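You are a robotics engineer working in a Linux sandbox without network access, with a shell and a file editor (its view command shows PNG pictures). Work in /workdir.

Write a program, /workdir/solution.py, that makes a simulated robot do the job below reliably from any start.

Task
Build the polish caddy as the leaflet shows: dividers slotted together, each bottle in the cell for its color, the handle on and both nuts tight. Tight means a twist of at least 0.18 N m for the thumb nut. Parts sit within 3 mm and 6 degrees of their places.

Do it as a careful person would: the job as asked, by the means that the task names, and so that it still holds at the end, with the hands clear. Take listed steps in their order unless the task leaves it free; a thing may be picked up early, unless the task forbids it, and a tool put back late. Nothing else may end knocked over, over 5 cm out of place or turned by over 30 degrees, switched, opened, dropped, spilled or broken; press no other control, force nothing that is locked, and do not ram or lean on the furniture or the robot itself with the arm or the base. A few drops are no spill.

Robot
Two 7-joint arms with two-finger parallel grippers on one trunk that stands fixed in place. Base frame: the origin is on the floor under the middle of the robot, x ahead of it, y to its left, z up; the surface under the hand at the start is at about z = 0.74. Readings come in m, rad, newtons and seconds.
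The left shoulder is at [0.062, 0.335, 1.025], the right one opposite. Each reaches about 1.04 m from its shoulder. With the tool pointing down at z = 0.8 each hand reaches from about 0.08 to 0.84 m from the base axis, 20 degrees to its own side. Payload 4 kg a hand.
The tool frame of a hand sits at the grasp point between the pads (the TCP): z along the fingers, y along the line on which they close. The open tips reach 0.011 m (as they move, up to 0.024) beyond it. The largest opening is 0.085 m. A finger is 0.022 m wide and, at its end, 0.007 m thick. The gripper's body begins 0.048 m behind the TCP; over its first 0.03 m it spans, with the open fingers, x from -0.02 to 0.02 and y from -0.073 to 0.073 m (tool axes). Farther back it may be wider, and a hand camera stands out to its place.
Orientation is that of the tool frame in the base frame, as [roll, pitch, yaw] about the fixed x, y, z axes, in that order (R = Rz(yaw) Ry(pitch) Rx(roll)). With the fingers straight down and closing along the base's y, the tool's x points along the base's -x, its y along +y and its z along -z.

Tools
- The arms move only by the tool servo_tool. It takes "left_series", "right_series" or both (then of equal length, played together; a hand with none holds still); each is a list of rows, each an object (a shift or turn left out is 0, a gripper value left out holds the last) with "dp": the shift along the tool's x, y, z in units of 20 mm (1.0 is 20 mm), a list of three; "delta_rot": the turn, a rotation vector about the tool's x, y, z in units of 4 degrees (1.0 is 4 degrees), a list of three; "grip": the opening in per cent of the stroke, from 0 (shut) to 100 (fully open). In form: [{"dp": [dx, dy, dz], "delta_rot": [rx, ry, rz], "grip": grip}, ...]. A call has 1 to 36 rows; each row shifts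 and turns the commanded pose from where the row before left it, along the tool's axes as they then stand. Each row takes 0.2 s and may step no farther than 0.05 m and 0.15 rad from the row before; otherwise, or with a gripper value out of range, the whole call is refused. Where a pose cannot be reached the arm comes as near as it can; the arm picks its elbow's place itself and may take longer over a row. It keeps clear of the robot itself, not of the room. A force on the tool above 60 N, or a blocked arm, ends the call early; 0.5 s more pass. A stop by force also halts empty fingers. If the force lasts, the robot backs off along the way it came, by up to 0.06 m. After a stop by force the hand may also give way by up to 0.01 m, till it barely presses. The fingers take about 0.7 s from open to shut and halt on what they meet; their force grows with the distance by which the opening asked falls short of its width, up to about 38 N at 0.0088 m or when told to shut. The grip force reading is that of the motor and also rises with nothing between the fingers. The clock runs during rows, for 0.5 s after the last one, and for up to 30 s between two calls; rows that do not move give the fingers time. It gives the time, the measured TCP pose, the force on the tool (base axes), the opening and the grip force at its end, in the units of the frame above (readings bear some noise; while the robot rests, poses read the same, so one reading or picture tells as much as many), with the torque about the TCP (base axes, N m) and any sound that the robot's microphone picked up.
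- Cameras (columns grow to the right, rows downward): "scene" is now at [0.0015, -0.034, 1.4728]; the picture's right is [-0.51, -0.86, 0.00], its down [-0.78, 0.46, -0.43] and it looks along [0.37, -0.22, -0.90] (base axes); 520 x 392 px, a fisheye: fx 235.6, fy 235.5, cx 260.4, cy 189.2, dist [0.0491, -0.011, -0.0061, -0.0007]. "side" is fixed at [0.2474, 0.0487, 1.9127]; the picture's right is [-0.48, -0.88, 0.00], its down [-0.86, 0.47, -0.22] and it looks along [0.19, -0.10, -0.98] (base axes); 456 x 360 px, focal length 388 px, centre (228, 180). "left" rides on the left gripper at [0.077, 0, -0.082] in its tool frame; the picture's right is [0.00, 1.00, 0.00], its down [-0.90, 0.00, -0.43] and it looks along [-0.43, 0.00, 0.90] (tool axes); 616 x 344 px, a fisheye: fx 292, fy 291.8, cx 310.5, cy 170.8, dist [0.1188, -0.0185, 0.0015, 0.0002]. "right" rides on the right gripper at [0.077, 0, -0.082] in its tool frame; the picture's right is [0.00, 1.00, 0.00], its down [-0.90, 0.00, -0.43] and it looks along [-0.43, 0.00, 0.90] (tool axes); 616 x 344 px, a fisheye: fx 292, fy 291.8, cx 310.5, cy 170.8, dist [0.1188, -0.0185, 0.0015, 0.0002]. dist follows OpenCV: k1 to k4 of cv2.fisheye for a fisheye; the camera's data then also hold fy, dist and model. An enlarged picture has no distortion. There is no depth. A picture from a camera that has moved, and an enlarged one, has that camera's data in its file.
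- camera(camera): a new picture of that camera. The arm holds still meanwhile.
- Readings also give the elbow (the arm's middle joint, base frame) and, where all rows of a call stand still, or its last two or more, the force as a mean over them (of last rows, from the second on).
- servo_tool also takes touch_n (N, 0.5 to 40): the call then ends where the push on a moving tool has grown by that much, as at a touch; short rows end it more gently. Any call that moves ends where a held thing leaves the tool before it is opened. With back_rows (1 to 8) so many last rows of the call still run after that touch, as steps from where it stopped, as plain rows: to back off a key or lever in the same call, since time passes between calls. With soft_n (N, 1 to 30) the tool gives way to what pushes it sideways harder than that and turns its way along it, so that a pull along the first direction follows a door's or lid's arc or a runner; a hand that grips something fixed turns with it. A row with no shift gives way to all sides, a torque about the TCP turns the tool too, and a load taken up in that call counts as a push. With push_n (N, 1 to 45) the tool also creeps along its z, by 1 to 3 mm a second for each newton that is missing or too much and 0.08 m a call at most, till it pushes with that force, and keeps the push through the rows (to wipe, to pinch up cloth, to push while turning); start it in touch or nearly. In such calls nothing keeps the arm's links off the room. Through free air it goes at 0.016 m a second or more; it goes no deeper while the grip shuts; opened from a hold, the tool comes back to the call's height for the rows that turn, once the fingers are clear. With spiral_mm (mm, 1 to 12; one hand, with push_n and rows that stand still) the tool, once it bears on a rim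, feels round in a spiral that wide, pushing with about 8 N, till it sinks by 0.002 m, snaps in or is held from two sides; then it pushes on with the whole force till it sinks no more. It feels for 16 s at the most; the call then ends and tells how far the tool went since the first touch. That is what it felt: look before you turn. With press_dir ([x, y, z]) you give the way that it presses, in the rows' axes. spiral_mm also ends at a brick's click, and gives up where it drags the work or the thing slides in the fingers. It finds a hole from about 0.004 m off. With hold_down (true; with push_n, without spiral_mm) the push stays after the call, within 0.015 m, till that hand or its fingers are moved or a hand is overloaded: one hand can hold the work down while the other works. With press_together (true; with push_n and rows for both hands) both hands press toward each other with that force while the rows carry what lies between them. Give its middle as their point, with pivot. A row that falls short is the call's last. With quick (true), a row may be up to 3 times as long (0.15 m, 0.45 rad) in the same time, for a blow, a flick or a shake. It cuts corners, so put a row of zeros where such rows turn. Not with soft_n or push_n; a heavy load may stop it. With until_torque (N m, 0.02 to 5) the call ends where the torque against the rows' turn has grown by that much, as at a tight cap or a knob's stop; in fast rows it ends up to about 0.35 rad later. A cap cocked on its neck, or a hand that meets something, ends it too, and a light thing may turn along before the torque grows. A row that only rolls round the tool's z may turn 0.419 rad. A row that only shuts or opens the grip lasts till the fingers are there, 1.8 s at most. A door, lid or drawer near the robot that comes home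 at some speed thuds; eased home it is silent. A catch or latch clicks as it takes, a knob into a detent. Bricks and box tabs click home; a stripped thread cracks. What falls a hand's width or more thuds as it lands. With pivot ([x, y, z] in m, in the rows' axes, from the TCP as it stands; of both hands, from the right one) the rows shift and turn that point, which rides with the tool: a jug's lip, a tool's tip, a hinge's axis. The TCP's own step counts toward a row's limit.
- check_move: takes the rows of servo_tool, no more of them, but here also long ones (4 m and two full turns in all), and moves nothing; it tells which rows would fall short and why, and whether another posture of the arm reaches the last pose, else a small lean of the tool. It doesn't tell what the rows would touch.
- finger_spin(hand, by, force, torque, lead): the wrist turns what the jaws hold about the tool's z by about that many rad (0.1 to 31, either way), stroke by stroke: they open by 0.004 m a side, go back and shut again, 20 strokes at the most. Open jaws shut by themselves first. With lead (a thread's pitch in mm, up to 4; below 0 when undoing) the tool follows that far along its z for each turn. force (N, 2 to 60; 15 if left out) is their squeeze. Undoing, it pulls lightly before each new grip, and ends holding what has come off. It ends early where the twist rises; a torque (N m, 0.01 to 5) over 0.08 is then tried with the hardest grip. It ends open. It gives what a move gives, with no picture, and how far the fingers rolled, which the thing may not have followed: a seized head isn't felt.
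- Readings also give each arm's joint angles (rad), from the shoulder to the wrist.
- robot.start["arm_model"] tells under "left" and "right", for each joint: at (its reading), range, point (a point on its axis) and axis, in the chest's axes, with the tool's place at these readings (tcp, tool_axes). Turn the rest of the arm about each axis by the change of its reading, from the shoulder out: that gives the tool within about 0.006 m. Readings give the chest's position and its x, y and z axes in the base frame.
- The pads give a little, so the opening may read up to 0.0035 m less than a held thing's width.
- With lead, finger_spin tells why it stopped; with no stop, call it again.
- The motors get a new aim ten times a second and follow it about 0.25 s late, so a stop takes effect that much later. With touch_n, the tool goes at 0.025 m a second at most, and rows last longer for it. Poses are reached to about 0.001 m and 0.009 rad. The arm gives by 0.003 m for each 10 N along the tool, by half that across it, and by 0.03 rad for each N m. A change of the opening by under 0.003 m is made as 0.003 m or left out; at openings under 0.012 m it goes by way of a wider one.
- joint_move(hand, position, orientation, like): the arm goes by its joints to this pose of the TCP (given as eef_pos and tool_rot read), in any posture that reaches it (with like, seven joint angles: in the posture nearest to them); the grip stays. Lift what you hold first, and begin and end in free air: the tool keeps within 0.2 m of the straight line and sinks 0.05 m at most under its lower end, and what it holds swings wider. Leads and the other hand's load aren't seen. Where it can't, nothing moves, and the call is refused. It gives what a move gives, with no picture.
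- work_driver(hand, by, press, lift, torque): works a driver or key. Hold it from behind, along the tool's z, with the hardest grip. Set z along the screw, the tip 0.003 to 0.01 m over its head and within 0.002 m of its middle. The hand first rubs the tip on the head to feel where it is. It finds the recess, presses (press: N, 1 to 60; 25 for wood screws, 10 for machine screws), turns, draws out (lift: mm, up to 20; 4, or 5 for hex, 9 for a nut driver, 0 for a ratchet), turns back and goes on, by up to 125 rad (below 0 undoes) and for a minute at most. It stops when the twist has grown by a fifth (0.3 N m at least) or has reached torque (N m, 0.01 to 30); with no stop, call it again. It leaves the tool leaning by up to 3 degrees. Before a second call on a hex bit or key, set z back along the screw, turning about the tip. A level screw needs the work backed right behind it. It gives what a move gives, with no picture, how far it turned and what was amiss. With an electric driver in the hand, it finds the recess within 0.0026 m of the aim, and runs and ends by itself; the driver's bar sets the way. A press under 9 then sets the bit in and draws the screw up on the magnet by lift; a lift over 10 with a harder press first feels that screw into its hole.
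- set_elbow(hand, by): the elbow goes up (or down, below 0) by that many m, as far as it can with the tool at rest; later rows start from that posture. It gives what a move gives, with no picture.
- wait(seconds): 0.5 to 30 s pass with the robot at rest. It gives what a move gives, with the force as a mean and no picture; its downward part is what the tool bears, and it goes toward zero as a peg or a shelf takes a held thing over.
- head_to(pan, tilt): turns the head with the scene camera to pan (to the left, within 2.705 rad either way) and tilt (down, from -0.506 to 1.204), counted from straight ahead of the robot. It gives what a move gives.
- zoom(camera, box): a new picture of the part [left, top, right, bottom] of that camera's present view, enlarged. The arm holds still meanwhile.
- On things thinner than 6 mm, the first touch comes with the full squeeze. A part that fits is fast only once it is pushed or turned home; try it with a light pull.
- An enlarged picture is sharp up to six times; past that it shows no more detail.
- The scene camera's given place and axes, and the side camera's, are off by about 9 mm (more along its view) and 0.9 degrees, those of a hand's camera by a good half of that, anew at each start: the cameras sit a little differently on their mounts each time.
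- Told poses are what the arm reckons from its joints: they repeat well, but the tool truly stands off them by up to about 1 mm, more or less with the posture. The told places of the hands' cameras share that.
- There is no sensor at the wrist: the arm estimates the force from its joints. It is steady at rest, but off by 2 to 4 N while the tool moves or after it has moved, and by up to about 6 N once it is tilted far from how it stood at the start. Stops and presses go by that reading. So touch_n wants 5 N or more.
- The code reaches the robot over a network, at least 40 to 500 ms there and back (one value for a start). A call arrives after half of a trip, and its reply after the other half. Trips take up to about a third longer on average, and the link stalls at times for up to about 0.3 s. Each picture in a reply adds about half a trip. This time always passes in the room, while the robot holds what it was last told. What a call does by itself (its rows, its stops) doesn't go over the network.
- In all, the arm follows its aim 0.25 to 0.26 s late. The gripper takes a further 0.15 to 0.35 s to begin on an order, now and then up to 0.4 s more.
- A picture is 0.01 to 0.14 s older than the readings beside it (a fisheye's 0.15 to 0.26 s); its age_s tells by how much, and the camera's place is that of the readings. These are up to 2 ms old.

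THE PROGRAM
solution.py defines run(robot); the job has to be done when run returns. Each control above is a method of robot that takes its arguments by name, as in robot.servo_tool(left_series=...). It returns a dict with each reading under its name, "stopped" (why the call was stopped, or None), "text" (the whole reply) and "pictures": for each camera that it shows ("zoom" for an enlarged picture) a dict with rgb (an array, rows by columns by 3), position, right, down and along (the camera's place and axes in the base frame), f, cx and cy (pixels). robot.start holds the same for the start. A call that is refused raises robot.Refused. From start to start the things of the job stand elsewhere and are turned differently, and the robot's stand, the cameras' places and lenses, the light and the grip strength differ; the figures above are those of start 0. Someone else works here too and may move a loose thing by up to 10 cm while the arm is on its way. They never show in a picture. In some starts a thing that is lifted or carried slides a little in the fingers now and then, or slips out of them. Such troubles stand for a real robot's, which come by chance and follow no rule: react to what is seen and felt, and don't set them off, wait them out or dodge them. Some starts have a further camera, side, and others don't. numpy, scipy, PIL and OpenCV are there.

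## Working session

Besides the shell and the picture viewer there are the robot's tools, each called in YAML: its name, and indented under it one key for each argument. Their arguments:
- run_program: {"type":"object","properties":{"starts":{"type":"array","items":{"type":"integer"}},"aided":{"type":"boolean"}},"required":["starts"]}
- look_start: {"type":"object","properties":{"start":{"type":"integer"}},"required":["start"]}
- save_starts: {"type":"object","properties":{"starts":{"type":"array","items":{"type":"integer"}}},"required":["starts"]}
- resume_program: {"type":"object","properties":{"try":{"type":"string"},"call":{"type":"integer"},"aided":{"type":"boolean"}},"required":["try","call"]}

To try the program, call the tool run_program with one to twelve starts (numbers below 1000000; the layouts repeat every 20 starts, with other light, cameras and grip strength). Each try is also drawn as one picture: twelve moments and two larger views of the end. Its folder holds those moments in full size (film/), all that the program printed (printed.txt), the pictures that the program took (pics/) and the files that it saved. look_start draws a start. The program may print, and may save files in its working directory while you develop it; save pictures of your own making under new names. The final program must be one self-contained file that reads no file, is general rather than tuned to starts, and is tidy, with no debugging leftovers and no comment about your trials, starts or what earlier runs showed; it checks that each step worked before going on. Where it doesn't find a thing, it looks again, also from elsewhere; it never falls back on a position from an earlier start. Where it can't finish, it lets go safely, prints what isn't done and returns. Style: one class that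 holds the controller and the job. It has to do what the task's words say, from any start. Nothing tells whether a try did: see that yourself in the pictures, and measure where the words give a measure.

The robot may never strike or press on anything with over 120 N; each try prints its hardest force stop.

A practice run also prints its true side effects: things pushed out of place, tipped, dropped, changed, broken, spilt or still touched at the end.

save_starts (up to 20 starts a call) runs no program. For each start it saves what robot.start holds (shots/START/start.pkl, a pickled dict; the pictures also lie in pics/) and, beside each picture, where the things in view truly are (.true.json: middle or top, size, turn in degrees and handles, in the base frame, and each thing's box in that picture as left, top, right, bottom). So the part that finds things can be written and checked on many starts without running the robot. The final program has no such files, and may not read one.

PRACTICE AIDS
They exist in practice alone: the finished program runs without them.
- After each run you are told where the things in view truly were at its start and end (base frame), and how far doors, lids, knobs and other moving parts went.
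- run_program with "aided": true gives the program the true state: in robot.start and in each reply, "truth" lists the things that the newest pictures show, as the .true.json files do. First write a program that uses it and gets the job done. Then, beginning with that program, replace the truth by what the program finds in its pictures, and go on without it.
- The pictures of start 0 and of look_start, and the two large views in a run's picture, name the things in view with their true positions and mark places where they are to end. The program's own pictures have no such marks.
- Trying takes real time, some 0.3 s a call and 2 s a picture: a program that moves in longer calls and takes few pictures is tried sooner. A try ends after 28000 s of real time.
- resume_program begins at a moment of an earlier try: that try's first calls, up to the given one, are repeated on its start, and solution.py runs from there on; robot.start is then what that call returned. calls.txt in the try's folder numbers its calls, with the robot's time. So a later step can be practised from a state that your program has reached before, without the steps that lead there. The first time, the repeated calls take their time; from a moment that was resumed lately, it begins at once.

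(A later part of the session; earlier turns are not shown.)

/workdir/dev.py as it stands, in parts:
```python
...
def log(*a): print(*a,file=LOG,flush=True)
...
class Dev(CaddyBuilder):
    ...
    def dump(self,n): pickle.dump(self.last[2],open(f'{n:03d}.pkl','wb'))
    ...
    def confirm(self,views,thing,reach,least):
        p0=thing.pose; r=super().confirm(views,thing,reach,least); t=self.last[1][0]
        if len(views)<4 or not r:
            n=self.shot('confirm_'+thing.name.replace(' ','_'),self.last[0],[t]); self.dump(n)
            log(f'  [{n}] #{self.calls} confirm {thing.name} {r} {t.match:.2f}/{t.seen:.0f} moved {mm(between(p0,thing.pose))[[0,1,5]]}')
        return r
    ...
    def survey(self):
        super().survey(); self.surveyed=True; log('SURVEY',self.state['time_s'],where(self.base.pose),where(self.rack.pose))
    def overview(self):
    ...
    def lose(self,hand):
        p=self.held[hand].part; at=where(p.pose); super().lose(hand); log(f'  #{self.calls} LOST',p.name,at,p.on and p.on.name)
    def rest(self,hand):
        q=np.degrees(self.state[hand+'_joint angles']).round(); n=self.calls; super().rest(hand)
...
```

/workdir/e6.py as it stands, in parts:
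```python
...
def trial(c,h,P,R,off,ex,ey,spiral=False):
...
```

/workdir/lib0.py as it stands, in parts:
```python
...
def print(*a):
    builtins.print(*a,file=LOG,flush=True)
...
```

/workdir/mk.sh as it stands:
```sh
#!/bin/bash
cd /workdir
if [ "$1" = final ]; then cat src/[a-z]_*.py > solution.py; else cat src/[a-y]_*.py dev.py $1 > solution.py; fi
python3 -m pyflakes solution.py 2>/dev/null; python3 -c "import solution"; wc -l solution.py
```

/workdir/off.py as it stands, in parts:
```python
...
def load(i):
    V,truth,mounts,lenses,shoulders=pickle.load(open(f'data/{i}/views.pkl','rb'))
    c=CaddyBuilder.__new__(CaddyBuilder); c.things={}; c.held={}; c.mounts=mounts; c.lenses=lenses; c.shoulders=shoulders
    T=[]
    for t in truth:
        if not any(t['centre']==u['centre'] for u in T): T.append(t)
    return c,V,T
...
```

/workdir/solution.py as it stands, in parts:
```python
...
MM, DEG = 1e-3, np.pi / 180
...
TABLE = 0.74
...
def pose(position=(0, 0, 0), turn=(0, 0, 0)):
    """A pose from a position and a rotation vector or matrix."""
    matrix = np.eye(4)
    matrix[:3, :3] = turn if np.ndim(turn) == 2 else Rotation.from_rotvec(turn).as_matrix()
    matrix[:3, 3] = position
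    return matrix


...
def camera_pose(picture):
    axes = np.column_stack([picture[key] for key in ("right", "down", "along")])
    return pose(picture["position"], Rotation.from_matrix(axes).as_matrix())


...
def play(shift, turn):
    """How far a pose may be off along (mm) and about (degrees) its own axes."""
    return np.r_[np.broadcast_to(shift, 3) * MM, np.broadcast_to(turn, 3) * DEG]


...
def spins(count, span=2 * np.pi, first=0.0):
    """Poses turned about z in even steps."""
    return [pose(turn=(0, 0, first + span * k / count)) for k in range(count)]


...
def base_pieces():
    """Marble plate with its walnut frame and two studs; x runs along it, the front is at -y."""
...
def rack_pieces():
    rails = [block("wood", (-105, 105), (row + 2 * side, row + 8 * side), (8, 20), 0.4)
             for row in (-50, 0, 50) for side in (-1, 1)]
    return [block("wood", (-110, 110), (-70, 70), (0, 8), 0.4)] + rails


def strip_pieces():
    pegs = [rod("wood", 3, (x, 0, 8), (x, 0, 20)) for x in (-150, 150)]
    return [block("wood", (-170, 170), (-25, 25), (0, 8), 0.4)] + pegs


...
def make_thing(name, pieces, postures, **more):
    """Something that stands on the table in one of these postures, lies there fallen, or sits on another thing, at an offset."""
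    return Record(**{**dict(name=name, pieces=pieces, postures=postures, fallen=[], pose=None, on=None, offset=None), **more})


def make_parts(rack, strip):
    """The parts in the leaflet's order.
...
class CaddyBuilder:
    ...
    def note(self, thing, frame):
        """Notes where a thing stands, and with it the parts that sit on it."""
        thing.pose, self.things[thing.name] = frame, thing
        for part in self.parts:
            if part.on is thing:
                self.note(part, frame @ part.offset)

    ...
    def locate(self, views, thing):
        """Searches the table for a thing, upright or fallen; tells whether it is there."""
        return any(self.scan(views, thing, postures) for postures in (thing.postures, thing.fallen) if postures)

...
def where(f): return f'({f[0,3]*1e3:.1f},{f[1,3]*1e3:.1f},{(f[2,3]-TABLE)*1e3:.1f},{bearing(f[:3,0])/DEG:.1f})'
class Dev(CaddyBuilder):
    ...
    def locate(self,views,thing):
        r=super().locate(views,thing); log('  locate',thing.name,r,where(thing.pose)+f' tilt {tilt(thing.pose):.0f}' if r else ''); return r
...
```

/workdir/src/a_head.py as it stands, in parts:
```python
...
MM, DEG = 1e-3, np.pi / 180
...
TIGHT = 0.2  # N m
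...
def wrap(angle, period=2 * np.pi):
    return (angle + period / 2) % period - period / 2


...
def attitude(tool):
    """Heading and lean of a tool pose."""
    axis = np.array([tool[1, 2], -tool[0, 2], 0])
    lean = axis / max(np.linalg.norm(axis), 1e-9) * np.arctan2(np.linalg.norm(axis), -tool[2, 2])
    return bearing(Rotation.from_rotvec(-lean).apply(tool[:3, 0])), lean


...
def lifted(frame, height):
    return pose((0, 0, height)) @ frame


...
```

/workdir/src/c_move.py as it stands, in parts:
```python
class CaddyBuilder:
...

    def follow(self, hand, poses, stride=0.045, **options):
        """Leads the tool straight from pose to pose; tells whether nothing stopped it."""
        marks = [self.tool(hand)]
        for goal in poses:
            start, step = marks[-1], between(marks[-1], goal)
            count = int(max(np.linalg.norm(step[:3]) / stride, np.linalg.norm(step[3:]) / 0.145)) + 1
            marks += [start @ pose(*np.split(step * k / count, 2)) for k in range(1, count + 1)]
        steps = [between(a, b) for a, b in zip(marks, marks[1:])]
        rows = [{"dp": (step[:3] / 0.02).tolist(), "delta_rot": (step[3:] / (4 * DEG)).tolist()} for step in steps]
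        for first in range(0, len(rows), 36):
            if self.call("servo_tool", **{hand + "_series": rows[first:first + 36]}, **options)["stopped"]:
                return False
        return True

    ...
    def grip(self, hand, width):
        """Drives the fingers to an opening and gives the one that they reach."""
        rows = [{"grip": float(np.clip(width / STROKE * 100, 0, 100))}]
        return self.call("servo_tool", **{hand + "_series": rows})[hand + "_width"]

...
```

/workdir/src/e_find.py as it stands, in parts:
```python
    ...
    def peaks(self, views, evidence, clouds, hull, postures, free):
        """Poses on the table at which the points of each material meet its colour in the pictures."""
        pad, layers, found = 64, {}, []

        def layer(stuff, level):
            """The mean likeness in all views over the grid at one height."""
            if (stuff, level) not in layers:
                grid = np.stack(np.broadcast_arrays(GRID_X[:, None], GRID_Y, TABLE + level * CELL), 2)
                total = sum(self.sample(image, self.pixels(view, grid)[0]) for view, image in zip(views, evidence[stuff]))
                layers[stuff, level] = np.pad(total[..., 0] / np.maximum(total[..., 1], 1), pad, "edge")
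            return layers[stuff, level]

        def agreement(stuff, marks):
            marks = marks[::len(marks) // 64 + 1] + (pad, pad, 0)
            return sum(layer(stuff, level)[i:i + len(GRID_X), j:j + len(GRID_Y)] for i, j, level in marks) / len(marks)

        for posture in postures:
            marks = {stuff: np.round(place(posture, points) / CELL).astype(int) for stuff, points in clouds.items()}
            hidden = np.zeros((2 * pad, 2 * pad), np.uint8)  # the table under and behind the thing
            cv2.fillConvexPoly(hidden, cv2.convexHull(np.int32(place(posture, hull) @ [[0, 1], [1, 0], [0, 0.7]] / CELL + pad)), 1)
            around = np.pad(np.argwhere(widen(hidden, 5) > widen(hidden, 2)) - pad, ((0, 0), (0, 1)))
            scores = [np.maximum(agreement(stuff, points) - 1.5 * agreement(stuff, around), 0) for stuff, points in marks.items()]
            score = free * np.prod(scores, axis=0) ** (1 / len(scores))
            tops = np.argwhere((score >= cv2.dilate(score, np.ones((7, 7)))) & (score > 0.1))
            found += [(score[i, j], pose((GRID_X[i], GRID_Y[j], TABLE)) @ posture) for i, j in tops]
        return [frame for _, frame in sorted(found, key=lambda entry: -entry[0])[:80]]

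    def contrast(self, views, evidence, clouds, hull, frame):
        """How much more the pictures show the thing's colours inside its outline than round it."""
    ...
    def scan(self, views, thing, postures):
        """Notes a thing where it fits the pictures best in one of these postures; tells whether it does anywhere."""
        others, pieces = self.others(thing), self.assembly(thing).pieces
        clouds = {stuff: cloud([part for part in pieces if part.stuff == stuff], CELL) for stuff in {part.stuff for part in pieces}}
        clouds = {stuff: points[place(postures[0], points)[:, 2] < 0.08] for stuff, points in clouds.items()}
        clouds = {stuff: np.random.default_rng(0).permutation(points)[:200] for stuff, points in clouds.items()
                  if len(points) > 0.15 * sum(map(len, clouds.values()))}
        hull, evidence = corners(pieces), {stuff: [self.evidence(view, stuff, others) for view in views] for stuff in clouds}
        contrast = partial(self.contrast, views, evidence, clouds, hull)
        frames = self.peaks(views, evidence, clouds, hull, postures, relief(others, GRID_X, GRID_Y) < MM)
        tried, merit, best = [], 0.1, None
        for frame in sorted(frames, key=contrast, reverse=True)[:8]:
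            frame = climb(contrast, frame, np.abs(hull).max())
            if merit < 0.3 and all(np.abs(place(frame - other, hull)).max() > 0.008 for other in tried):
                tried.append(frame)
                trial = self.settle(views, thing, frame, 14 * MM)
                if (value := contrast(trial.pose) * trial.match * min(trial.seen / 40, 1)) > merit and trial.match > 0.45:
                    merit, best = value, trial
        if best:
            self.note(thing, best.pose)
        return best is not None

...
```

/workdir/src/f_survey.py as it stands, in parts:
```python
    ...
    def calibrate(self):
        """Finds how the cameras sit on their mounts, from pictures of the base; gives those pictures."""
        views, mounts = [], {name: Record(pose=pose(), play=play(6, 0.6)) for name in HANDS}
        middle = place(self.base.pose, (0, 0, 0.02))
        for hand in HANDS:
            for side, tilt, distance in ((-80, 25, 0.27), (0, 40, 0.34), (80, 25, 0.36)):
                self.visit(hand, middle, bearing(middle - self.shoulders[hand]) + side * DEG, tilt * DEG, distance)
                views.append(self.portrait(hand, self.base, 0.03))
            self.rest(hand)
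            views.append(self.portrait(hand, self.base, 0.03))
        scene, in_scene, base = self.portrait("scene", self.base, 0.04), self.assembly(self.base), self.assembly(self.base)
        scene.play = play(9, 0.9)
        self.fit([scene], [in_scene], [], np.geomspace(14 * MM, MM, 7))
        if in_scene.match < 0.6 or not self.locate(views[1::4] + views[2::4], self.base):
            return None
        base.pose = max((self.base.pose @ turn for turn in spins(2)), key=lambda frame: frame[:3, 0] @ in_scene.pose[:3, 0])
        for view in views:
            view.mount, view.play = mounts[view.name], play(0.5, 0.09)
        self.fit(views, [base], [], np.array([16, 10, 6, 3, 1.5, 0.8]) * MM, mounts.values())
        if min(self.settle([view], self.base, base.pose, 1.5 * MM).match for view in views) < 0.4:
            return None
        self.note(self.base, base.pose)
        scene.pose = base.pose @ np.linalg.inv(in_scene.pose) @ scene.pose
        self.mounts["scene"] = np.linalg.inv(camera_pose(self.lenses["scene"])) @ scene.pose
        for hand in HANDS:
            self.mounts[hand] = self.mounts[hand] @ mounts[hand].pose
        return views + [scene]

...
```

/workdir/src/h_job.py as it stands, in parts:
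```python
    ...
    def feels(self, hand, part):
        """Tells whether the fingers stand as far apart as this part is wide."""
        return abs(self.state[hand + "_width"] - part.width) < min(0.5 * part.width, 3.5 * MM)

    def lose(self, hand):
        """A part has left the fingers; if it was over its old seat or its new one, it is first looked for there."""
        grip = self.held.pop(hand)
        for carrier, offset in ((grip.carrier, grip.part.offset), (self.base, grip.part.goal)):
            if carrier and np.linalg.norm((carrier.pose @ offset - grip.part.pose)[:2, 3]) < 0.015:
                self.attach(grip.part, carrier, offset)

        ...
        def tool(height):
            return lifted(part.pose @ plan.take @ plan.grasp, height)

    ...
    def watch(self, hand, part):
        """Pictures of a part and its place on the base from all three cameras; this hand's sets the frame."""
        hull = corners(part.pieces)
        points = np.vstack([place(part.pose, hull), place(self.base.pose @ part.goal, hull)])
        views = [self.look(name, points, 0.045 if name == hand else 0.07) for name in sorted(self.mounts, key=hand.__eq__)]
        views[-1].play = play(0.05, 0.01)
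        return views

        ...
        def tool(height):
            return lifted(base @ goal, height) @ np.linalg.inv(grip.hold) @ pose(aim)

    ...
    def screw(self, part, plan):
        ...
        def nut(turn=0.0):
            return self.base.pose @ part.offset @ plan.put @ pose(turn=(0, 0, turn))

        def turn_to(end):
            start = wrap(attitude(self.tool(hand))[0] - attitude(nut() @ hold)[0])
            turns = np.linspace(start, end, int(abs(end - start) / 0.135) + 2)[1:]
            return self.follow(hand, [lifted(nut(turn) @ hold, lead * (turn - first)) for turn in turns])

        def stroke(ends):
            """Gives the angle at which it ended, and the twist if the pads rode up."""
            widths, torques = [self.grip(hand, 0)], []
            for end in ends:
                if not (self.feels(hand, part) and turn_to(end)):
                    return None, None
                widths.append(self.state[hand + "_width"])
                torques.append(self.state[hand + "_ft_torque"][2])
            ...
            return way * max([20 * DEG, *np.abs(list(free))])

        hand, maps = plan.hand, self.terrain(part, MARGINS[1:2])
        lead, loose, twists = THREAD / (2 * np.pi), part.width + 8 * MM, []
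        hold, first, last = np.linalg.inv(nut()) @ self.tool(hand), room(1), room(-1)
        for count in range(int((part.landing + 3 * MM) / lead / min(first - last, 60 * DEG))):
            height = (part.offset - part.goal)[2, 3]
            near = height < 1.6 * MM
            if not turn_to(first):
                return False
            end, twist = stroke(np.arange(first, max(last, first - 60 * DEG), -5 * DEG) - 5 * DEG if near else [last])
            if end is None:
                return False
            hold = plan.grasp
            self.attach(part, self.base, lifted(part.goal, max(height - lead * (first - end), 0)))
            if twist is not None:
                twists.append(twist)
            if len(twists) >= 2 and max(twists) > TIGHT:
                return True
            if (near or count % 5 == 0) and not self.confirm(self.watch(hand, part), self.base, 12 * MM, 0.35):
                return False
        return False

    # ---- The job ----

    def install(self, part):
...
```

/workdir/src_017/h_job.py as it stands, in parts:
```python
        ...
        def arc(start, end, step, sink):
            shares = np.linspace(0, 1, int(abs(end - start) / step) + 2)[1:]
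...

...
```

View /workdir/v/m1.jpg

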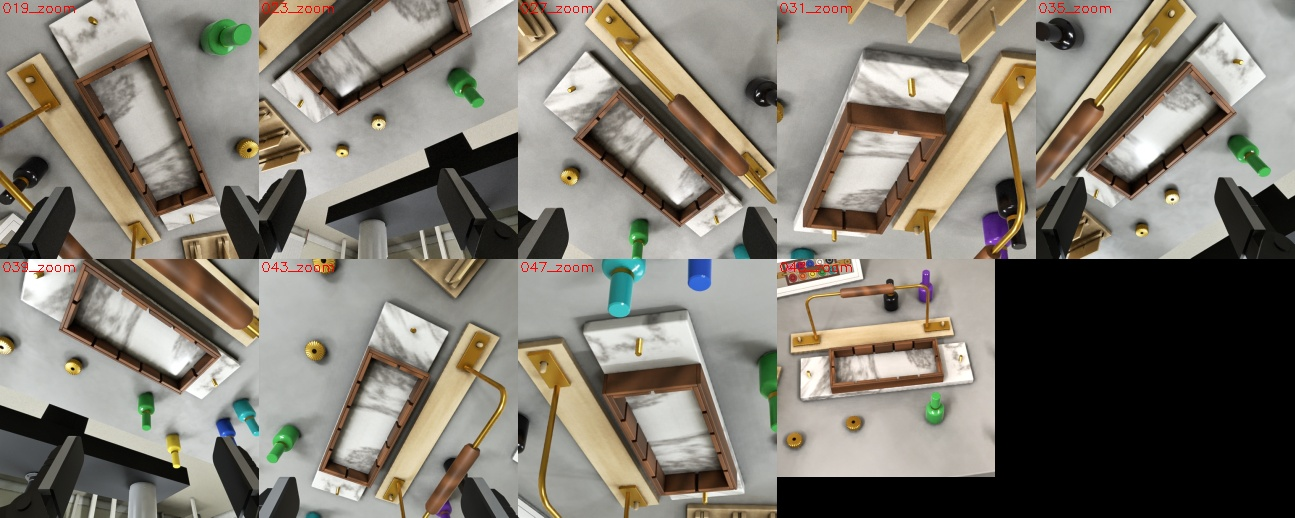

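```bash
cd /workdir && cat > pv.py <<'EOF'
import json,glob,sys,pickle,numpy as np
from solution import *
def view(path,name='x'):
    j=json.load(open(path+'.json')); rgb=cv2.imread(path+'.png')[:,:,::-1].copy()
    return Record(name=name,rgb=rgb,f=j['f'],centre=np.array([j['cx'],j['cy']]),blur=max(1.0,j['f']/292/6),pose=camera_pose(j),play=play(3,0.3),mount=None,likenesses={},arms=[])
def blank():
    c=CaddyBuilder.__new__(CaddyBuilder); c.things={}; c.held={}
    c.base=make_thing("base", base_pieces(), spins(30,np.pi)); c.rack=make_thing("rack", rack_pieces(),spins(30,np.pi,-np.pi)); c.strip=make_thing("strip", strip_pieces(),spins(45,np.pi))
    c.parts=make_parts(c.rack,c.strip); return c
EOF
cat > u20.py <<'EOF'
from pv import *
c=blank(); V=[view(f'runs/024_start13/pics/{n:03d}_zoom') for n in (19,23,27,31,35,39,43,47)]
P=pose((0.5593,-0.0251,TABLE),(0,0,88.8*DEG)); c.note(c.base,P)
s0=c.settle; con=c.contrast
def s(views,thing,frame,reach):
    t=s0(views,thing,frame,reach); print('  try',where(frame),'->',where(t.pose),round(t.match,2),t.seen); return t
c.settle=s
def con2(*a):
    r=con(*a); c.lastc=r; return r
c.contrast=con2
for W in (V[1::4]+V[2::4],V[0::4]+V[2::4],V):
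    print(c.locate(W,c.base),c.lastc); c.note(c.base,P)
EOF
python3 u20.py
```

```text
  try (544.0,-30.0,0.0,85.9) -> (546.9,-31.2,0.0,88.6) 0.65 1949.6
  try (548.0,-34.0,0.0,90.3) -> (549.7,-31.2,0.0,88.6) 0.8 1943.0
  try (640.0,-186.0,0.0,2.7) -> (643.0,-188.1,-0.0,-0.7) 0.09 698.4000000000001
  try (580.0,-34.0,0.0,61.4) -> (580.0,-35.2,-0.0,61.0) 0.06 1692.8000000000002
True -0.000455640125189713
  try (560.0,-30.0,0.0,87.3) -> (557.7,-27.7,0.0,88.5) 0.6 2058.4
  try (556.0,-26.0,0.0,89.5) -> (553.9,-25.1,0.0,88.5) 0.62 2128.8
  try (568.0,-30.0,0.0,79.4) -> (566.0,-30.2,0.0,79.3) 0.12 1914.8
  try (648.0,-190.0,0.0,0.0) -> (649.5,-192.3,0.0,-2.4) 0.07 889.2
  try (556.0,-70.0,0.0,87.3) -> (556.6,-69.1,0.0,88.6) 0.3 1915.8
  try (560.0,54.0,0.0,90.0) -> (559.9,51.2,0.0,88.6) 0.24 1957.1999999999998
True 0.02618638498932832
  try (548.0,-26.0,0.0,88.6) -> (550.1,-25.5,0.0,88.5) 0.66 4251.2
  try (556.0,-26.0,0.0,89.5) -> (552.9,-25.9,0.0,88.5) 0.49 4198.8
  try (544.0,-26.0,0.0,85.6) -> (546.7,-24.8,0.0,88.5) 0.49 4229.4
False 0.13512435506742315
```

```bash
cd /workdir && python3 - <<'EOF'
def sub(path,old,new,count=1):
    s=open(path).read(); assert old in s,(path,old); open(path,'w').write(s.replace(old,new,count))
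sub('src/e_find.py','''                if (value := contrast(trial.pose) * trial.match * min(trial.seen / 40, 1)) > merit and trial.match > 0.45:
''','''                colour = max(contrast(trial.pose), 0.2 * (trial.seen > 600))  # a long outline speaks for itself
                if (value := colour * trial.match * min(trial.seen / 40, 1)) > merit and trial.match > 0.45:
''')
sub('src/e_find.py','& (score > 0.1))','& (score > 0.06))')
sub('src/f_survey.py','''        if in_scene.match < 0.6 or not self.locate(views[1::4] + views[2::4], self.base):
            return None
''','''        if in_scene.match < 0.5:
            return None
        self.locate(views[1::4] + views[2::4], self.base)
''')
sub('src/c_move.py','''    def follow(self, hand, poses, stride=0.045, **options):
        """Leads the tool straight from pose to pose; tells whether nothing stopped it."""
        marks = [self.tool(hand)]
''','''    def follow(self, hand, poses, stride=0.045, origin=None, **options):
        """Leads the tool straight from pose to pose; tells whether nothing stopped it.

        The way counts from where the tool is, or from the pose last asked of it, so that a tool held fast builds up no strain.
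        """
        marks = [self.tool(hand) if origin is None else origin]
''')
sub('src/h_job.py','''        def turn_to(end):
            start = wrap(attitude(self.tool(hand))[0] - attitude(nut() @ hold)[0])
            turns = np.linspace(start, end, int(abs(end - start) / 0.135) + 2)[1:]
            return self.follow(hand, [lifted(nut(turn) @ hold, lead * (turn - first)) for turn in turns])

        def stroke(ends):
            """Gives the angle at which it ended, and the twist if the pads rode up."""
            widths, torques = [self.grip(hand, 0)], []
            for end in ends:
                if not (self.feels(hand, part) and turn_to(end)):
                    return None, None
''','''        def arc(start, end):
            turns = np.linspace(start, end, int(abs(end - start) / 0.135) + 2)
            return [lifted(nut(turn) @ hold, lead * (turn - first)) for turn in turns]

        def stroke(ends):
            """Gives the angle at which it ended, and the twist if the pads rode up."""
            widths, torques = [self.grip(hand, 0)], []
            for start, end in zip([first, *ends], ends):
                origin, *path = arc(start, end)
                if not (self.feels(hand, part) and self.follow(hand, path, origin=origin)):
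                    return None, None
''')
sub('src/h_job.py','''            if not turn_to(first):
''','''            if not self.follow(hand, arc(wrap(attitude(self.tool(hand))[0] - attitude(nut() @ hold)[0]), first)[1:]):
''')
EOF
./mk.sh; ./lg.sh 024_start14 170 | sed -n '/PLAN.*nut 2/,$p' | grep -v "TRUTH\|touch" | tail -32 | cut -c1-150; ./lg.sh 024_start0 170 | sed -n '/PLAN.*short divider 2/,/PLAN.*short divider 3/p' | grep -v TRUTH | sed -E 's/gauge ok base .* body/body/' | cut -c1-140
```

```text
1347 solution.py
 [147] #1443 confirm base True 0.72/988 moved [2.98 -0.02 0.03]
 stroke counted 1.00 grip 21 w 0000000000000 twist 0.09
 [148] #1462 confirm base True 0.71/988 moved [0.32 -0.38 0.05]
 stroke counted 0.83 grip 21 w 0000000000000 twist 0.08
 [149] #1481 confirm base True 0.65/1004 moved [0.49 0.49 -0.01]
 stroke counted 0.67 grip 20 w 1100000000000 twist 0.16
 [150] #1500 confirm base False 0.32/1012 moved [0. 0. 0.]
 screw False
 [151] #1506 gauge FAIL base 0.37/658 [0.45 -1.61 -0.09 -0.61] body 0.20/87 [0.01 0.96 -0.78 -0.39 0.02 -0.02] rel [-0.46 0.01 0.62 -0.02 0.01 0.61]
 sits False
 TRAVEL left True [0.18 -3.45 -0.92 -0.44 0.09 -0.37] [-51. 19. -6. 79. -25. 100. -57.]
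 rest left [54. 62. -34. 49. 39. 89. 30.] [-51. 19. -6. 79. -25. 100. -57.]
 [152] #1515 confirm base False 0.44/1790 moved [0. 0. 0.]
PLAN #1515 t1987 nut 2 at (359.9,-197.6,18.5,88.4) right lean 15 effort 5.4 
 [154] #1520 confirm base True 0.66/455 moved [0.51 0.23 0.02]
 [155] #1523 confirm base True 0.65/351 moved [-0.25 -0.15 -0.15]
 stroke counted 0.50 grip 21 w 3333333310013 twist 0.11
 [156] #1543 confirm base True 0.73/2020 moved [0.72 -0.35 0.09]
 stroke counted 0.33 grip 20 w 33331013 twist 0.23
 screw True
 [157] #1559 gauge FAIL base 0.71/655 [0.78 -2.53 0.67 0.96] body 0.04/72 [0.13 -0.05 -1.02 -0.02 0. -0.01] rel [-0.69 5.04 -0.21 -0. 0.09 -0.96]
 sits False
PLAN #1568 t2053 nut 2 at (365.6,-196.3,18.2,89.4) right lean 15 effort 5.4 
 [159] #1573 confirm base True 0.64/451 moved [0.86 0.18 0.03]
 [160] #1576 confirm base True 0.64/357 moved [-0.4 0.02 -0.09]
 stroke counted 0.24 grip 21 w 13331013 twist 0.44
 [161] #1591 confirm base True 0.71/1932 moved [0.36 -0.04 -0.02]
 stroke counted 0.14 grip 21 w 13333013 twist 0.17
 screw True
 [162] #1607 gauge ok base 0.83/691 [-0.14 -0.75 0.07 0.23] body 0.71/74 [-0.3 -0.8 0.1 0.02 -0.04 0.03] rel [-0.14 0.57 0.14 -0.01 -0.02 -0.2 ]
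 sits True
END 2108.3 1610 2615.574526786804 []
PLAN #151 t270 short divider 2 at (559.7,277.8,8.0,-84.3) left lean 0 effort 4.7 
 [16] #155 confirm rack True 0.78/290 moved [-0.01 -0.38 0.12]
 [17] #158 confirm rack True 0.62/236 moved [-0.37 0.17 0.22]
 #161 pick True 0.0029
 [18] #168 body 0.73/200 [-0.1 0.49 0.63 0.34 0.37 -0.14] rel [0.81 -0.31 62.69 0.44 -0.39 0.18]
 [19] #175 body 0.61/212 [-0.18 0.2 -0.49 0.29 0.98 -0.19] rel [-0.25 0.1 32.59 -0.1 -1.11 -0.04]
 [20] #189 body 0.58/186 [-0.02 0.02 0.11 -0.02 0.24 -0.09] rel [-0.55 0.03 21.84 -0.11 0.16 0.06]
 #190 t332 left z73.9 hd-1 w2.9 F[1.2, 0.9, 0.0] T[0.0, 0.12, -0.09] touch r4
 #191 t333 left z73.1 hd-1 w2.9 F[1.3, -0.4, -0.1] T[0.2, 0.16, -0.09] touch r3
 #191 insert False height 15.8
 [21] #196 body 0.75/196 [1.37 -0.18 -0.2 0.1 -10.2 0.06] rel [-4.41 0.3 67.96 0.1 10.09 -0.08]
 [22] #203 body 0.72/189 [-0.03 -0.07 -0.17 -0.15 -0.05 0.11] rel [-0.46 -0.4 33.03 -0.32 0.05 -0.02]
 [23] #217 body 0.58/169 [0.53 0.03 0.39 -0.12 0.46 -0.05] rel [0.3 -0.1 21.8 -0.05 -0.11 -0.01]
 #218 t364 left z70.0 hd-1 w3.2 F[-0.6, 0.0, 1.0] T[0.09, -0.03, 0.06] touch r4
 #219 t365 left z69.9 hd-1 w2.9 F[-0.6, -0.1, 0.7] T[0.09, -0.01, 0.05] touch r3
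 #219 insert False height 12.9
 [24] #224 body 0.81/196 [1.06 0.16 1.37 0.09 -11.8 0.02] rel [-1.65 -0.42 67.52 0.05 11.71 -0.08]
 [25] #231 body 0.74/154 [0.48 -0.18 -0.5 0.02 -0.12 -0.08] rel [0.1 -0.05 32.75 -0.43 0.64 0.1 ]
 [26] #241 body 0.78/149 [-0.98 0.04 0.28 -0.2 -0.01 -0. ] rel [-0.71 -0.46 21. -0.13 -0.06 0.13]
 #242 t392 left z57.4 hd-1 w2.9 F[-0.6, -1.5, 2.4] T[0.35, 0.04, 0.1] touch r6
 #243 t393 left z57.4 hd-1 w2.9 F[-1.1, -1.4, -0.3] T[0.39, -0.17, 0.04] touch r2
 #243 insert True height 0.3
 [27] #249 body 0.48/202 [0.26 -0.23 -2.63 -0.13 0.27 -0.87] rel [0.23 -0.08 -1.93 -0.13 0.39 -0.77]
 sits True
PLAN #258 t411 short divider 3 at (521.2,157.4,8.0,-84.3) left lean 0 effort 4.6 
```

```bash
cd /workdir && python3 - <<'EOF'
def sub(path,old,new,count=1):
    s=open(path).read(); assert old in s,(path,old); open(path,'w').write(s.replace(old,new,count))
sub('src/h_job.py','''            if twist is not None:
                twists.append(twist)
            if len(twists) >= 2 and max(twists) > TIGHT:
                return True
            if (near or count % 5 == 0) and not self.confirm(self.watch(hand, part), self.base, 12 * MM, 0.35):
                return False
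''','''            if (near or count % 5 == 0) and not self.confirm(self.watch(hand, part), self.base, 12 * MM, 0.35):
                return False
            twists += [] if twist is None else [twist]
            if len(twists) >= 2 and max(twists) > TIGHT:
                return True
''')
sub('dev.py','''p=self.held[hand].part; at=where(p.pose); super().lose(hand); log(f'  #{self.calls} LOST',p.name,at,p.on and p.on.name)
''','''p=self.held[hand].part; at=where(p.pose); super().lose(hand); log(f'  #{self.calls} LOST',p.name,at,p.on and p.on.name); self.save()
    def save(self):
        keep={k:v for k,v in vars(self).items() if k in('base','rack','strip','leaflet','parts','things','mounts','shoulders','senses','calls')}
        keep['lenses']={k:{**v,'rgb':np.zeros((v['rgb'].shape[0],v['rgb'].shape[1],0),np.uint8)} for k,v in self.lenses.items()}
        pickle.dump(keep,open(f'state_{self.calls}.pkl','wb'))
''')
sub('dev.py',"super().survey(); self.surveyed=True;","super().survey(); self.surveyed=True; self.save();")
EOF
./mk.sh
```

```text
1350 solution.py
```

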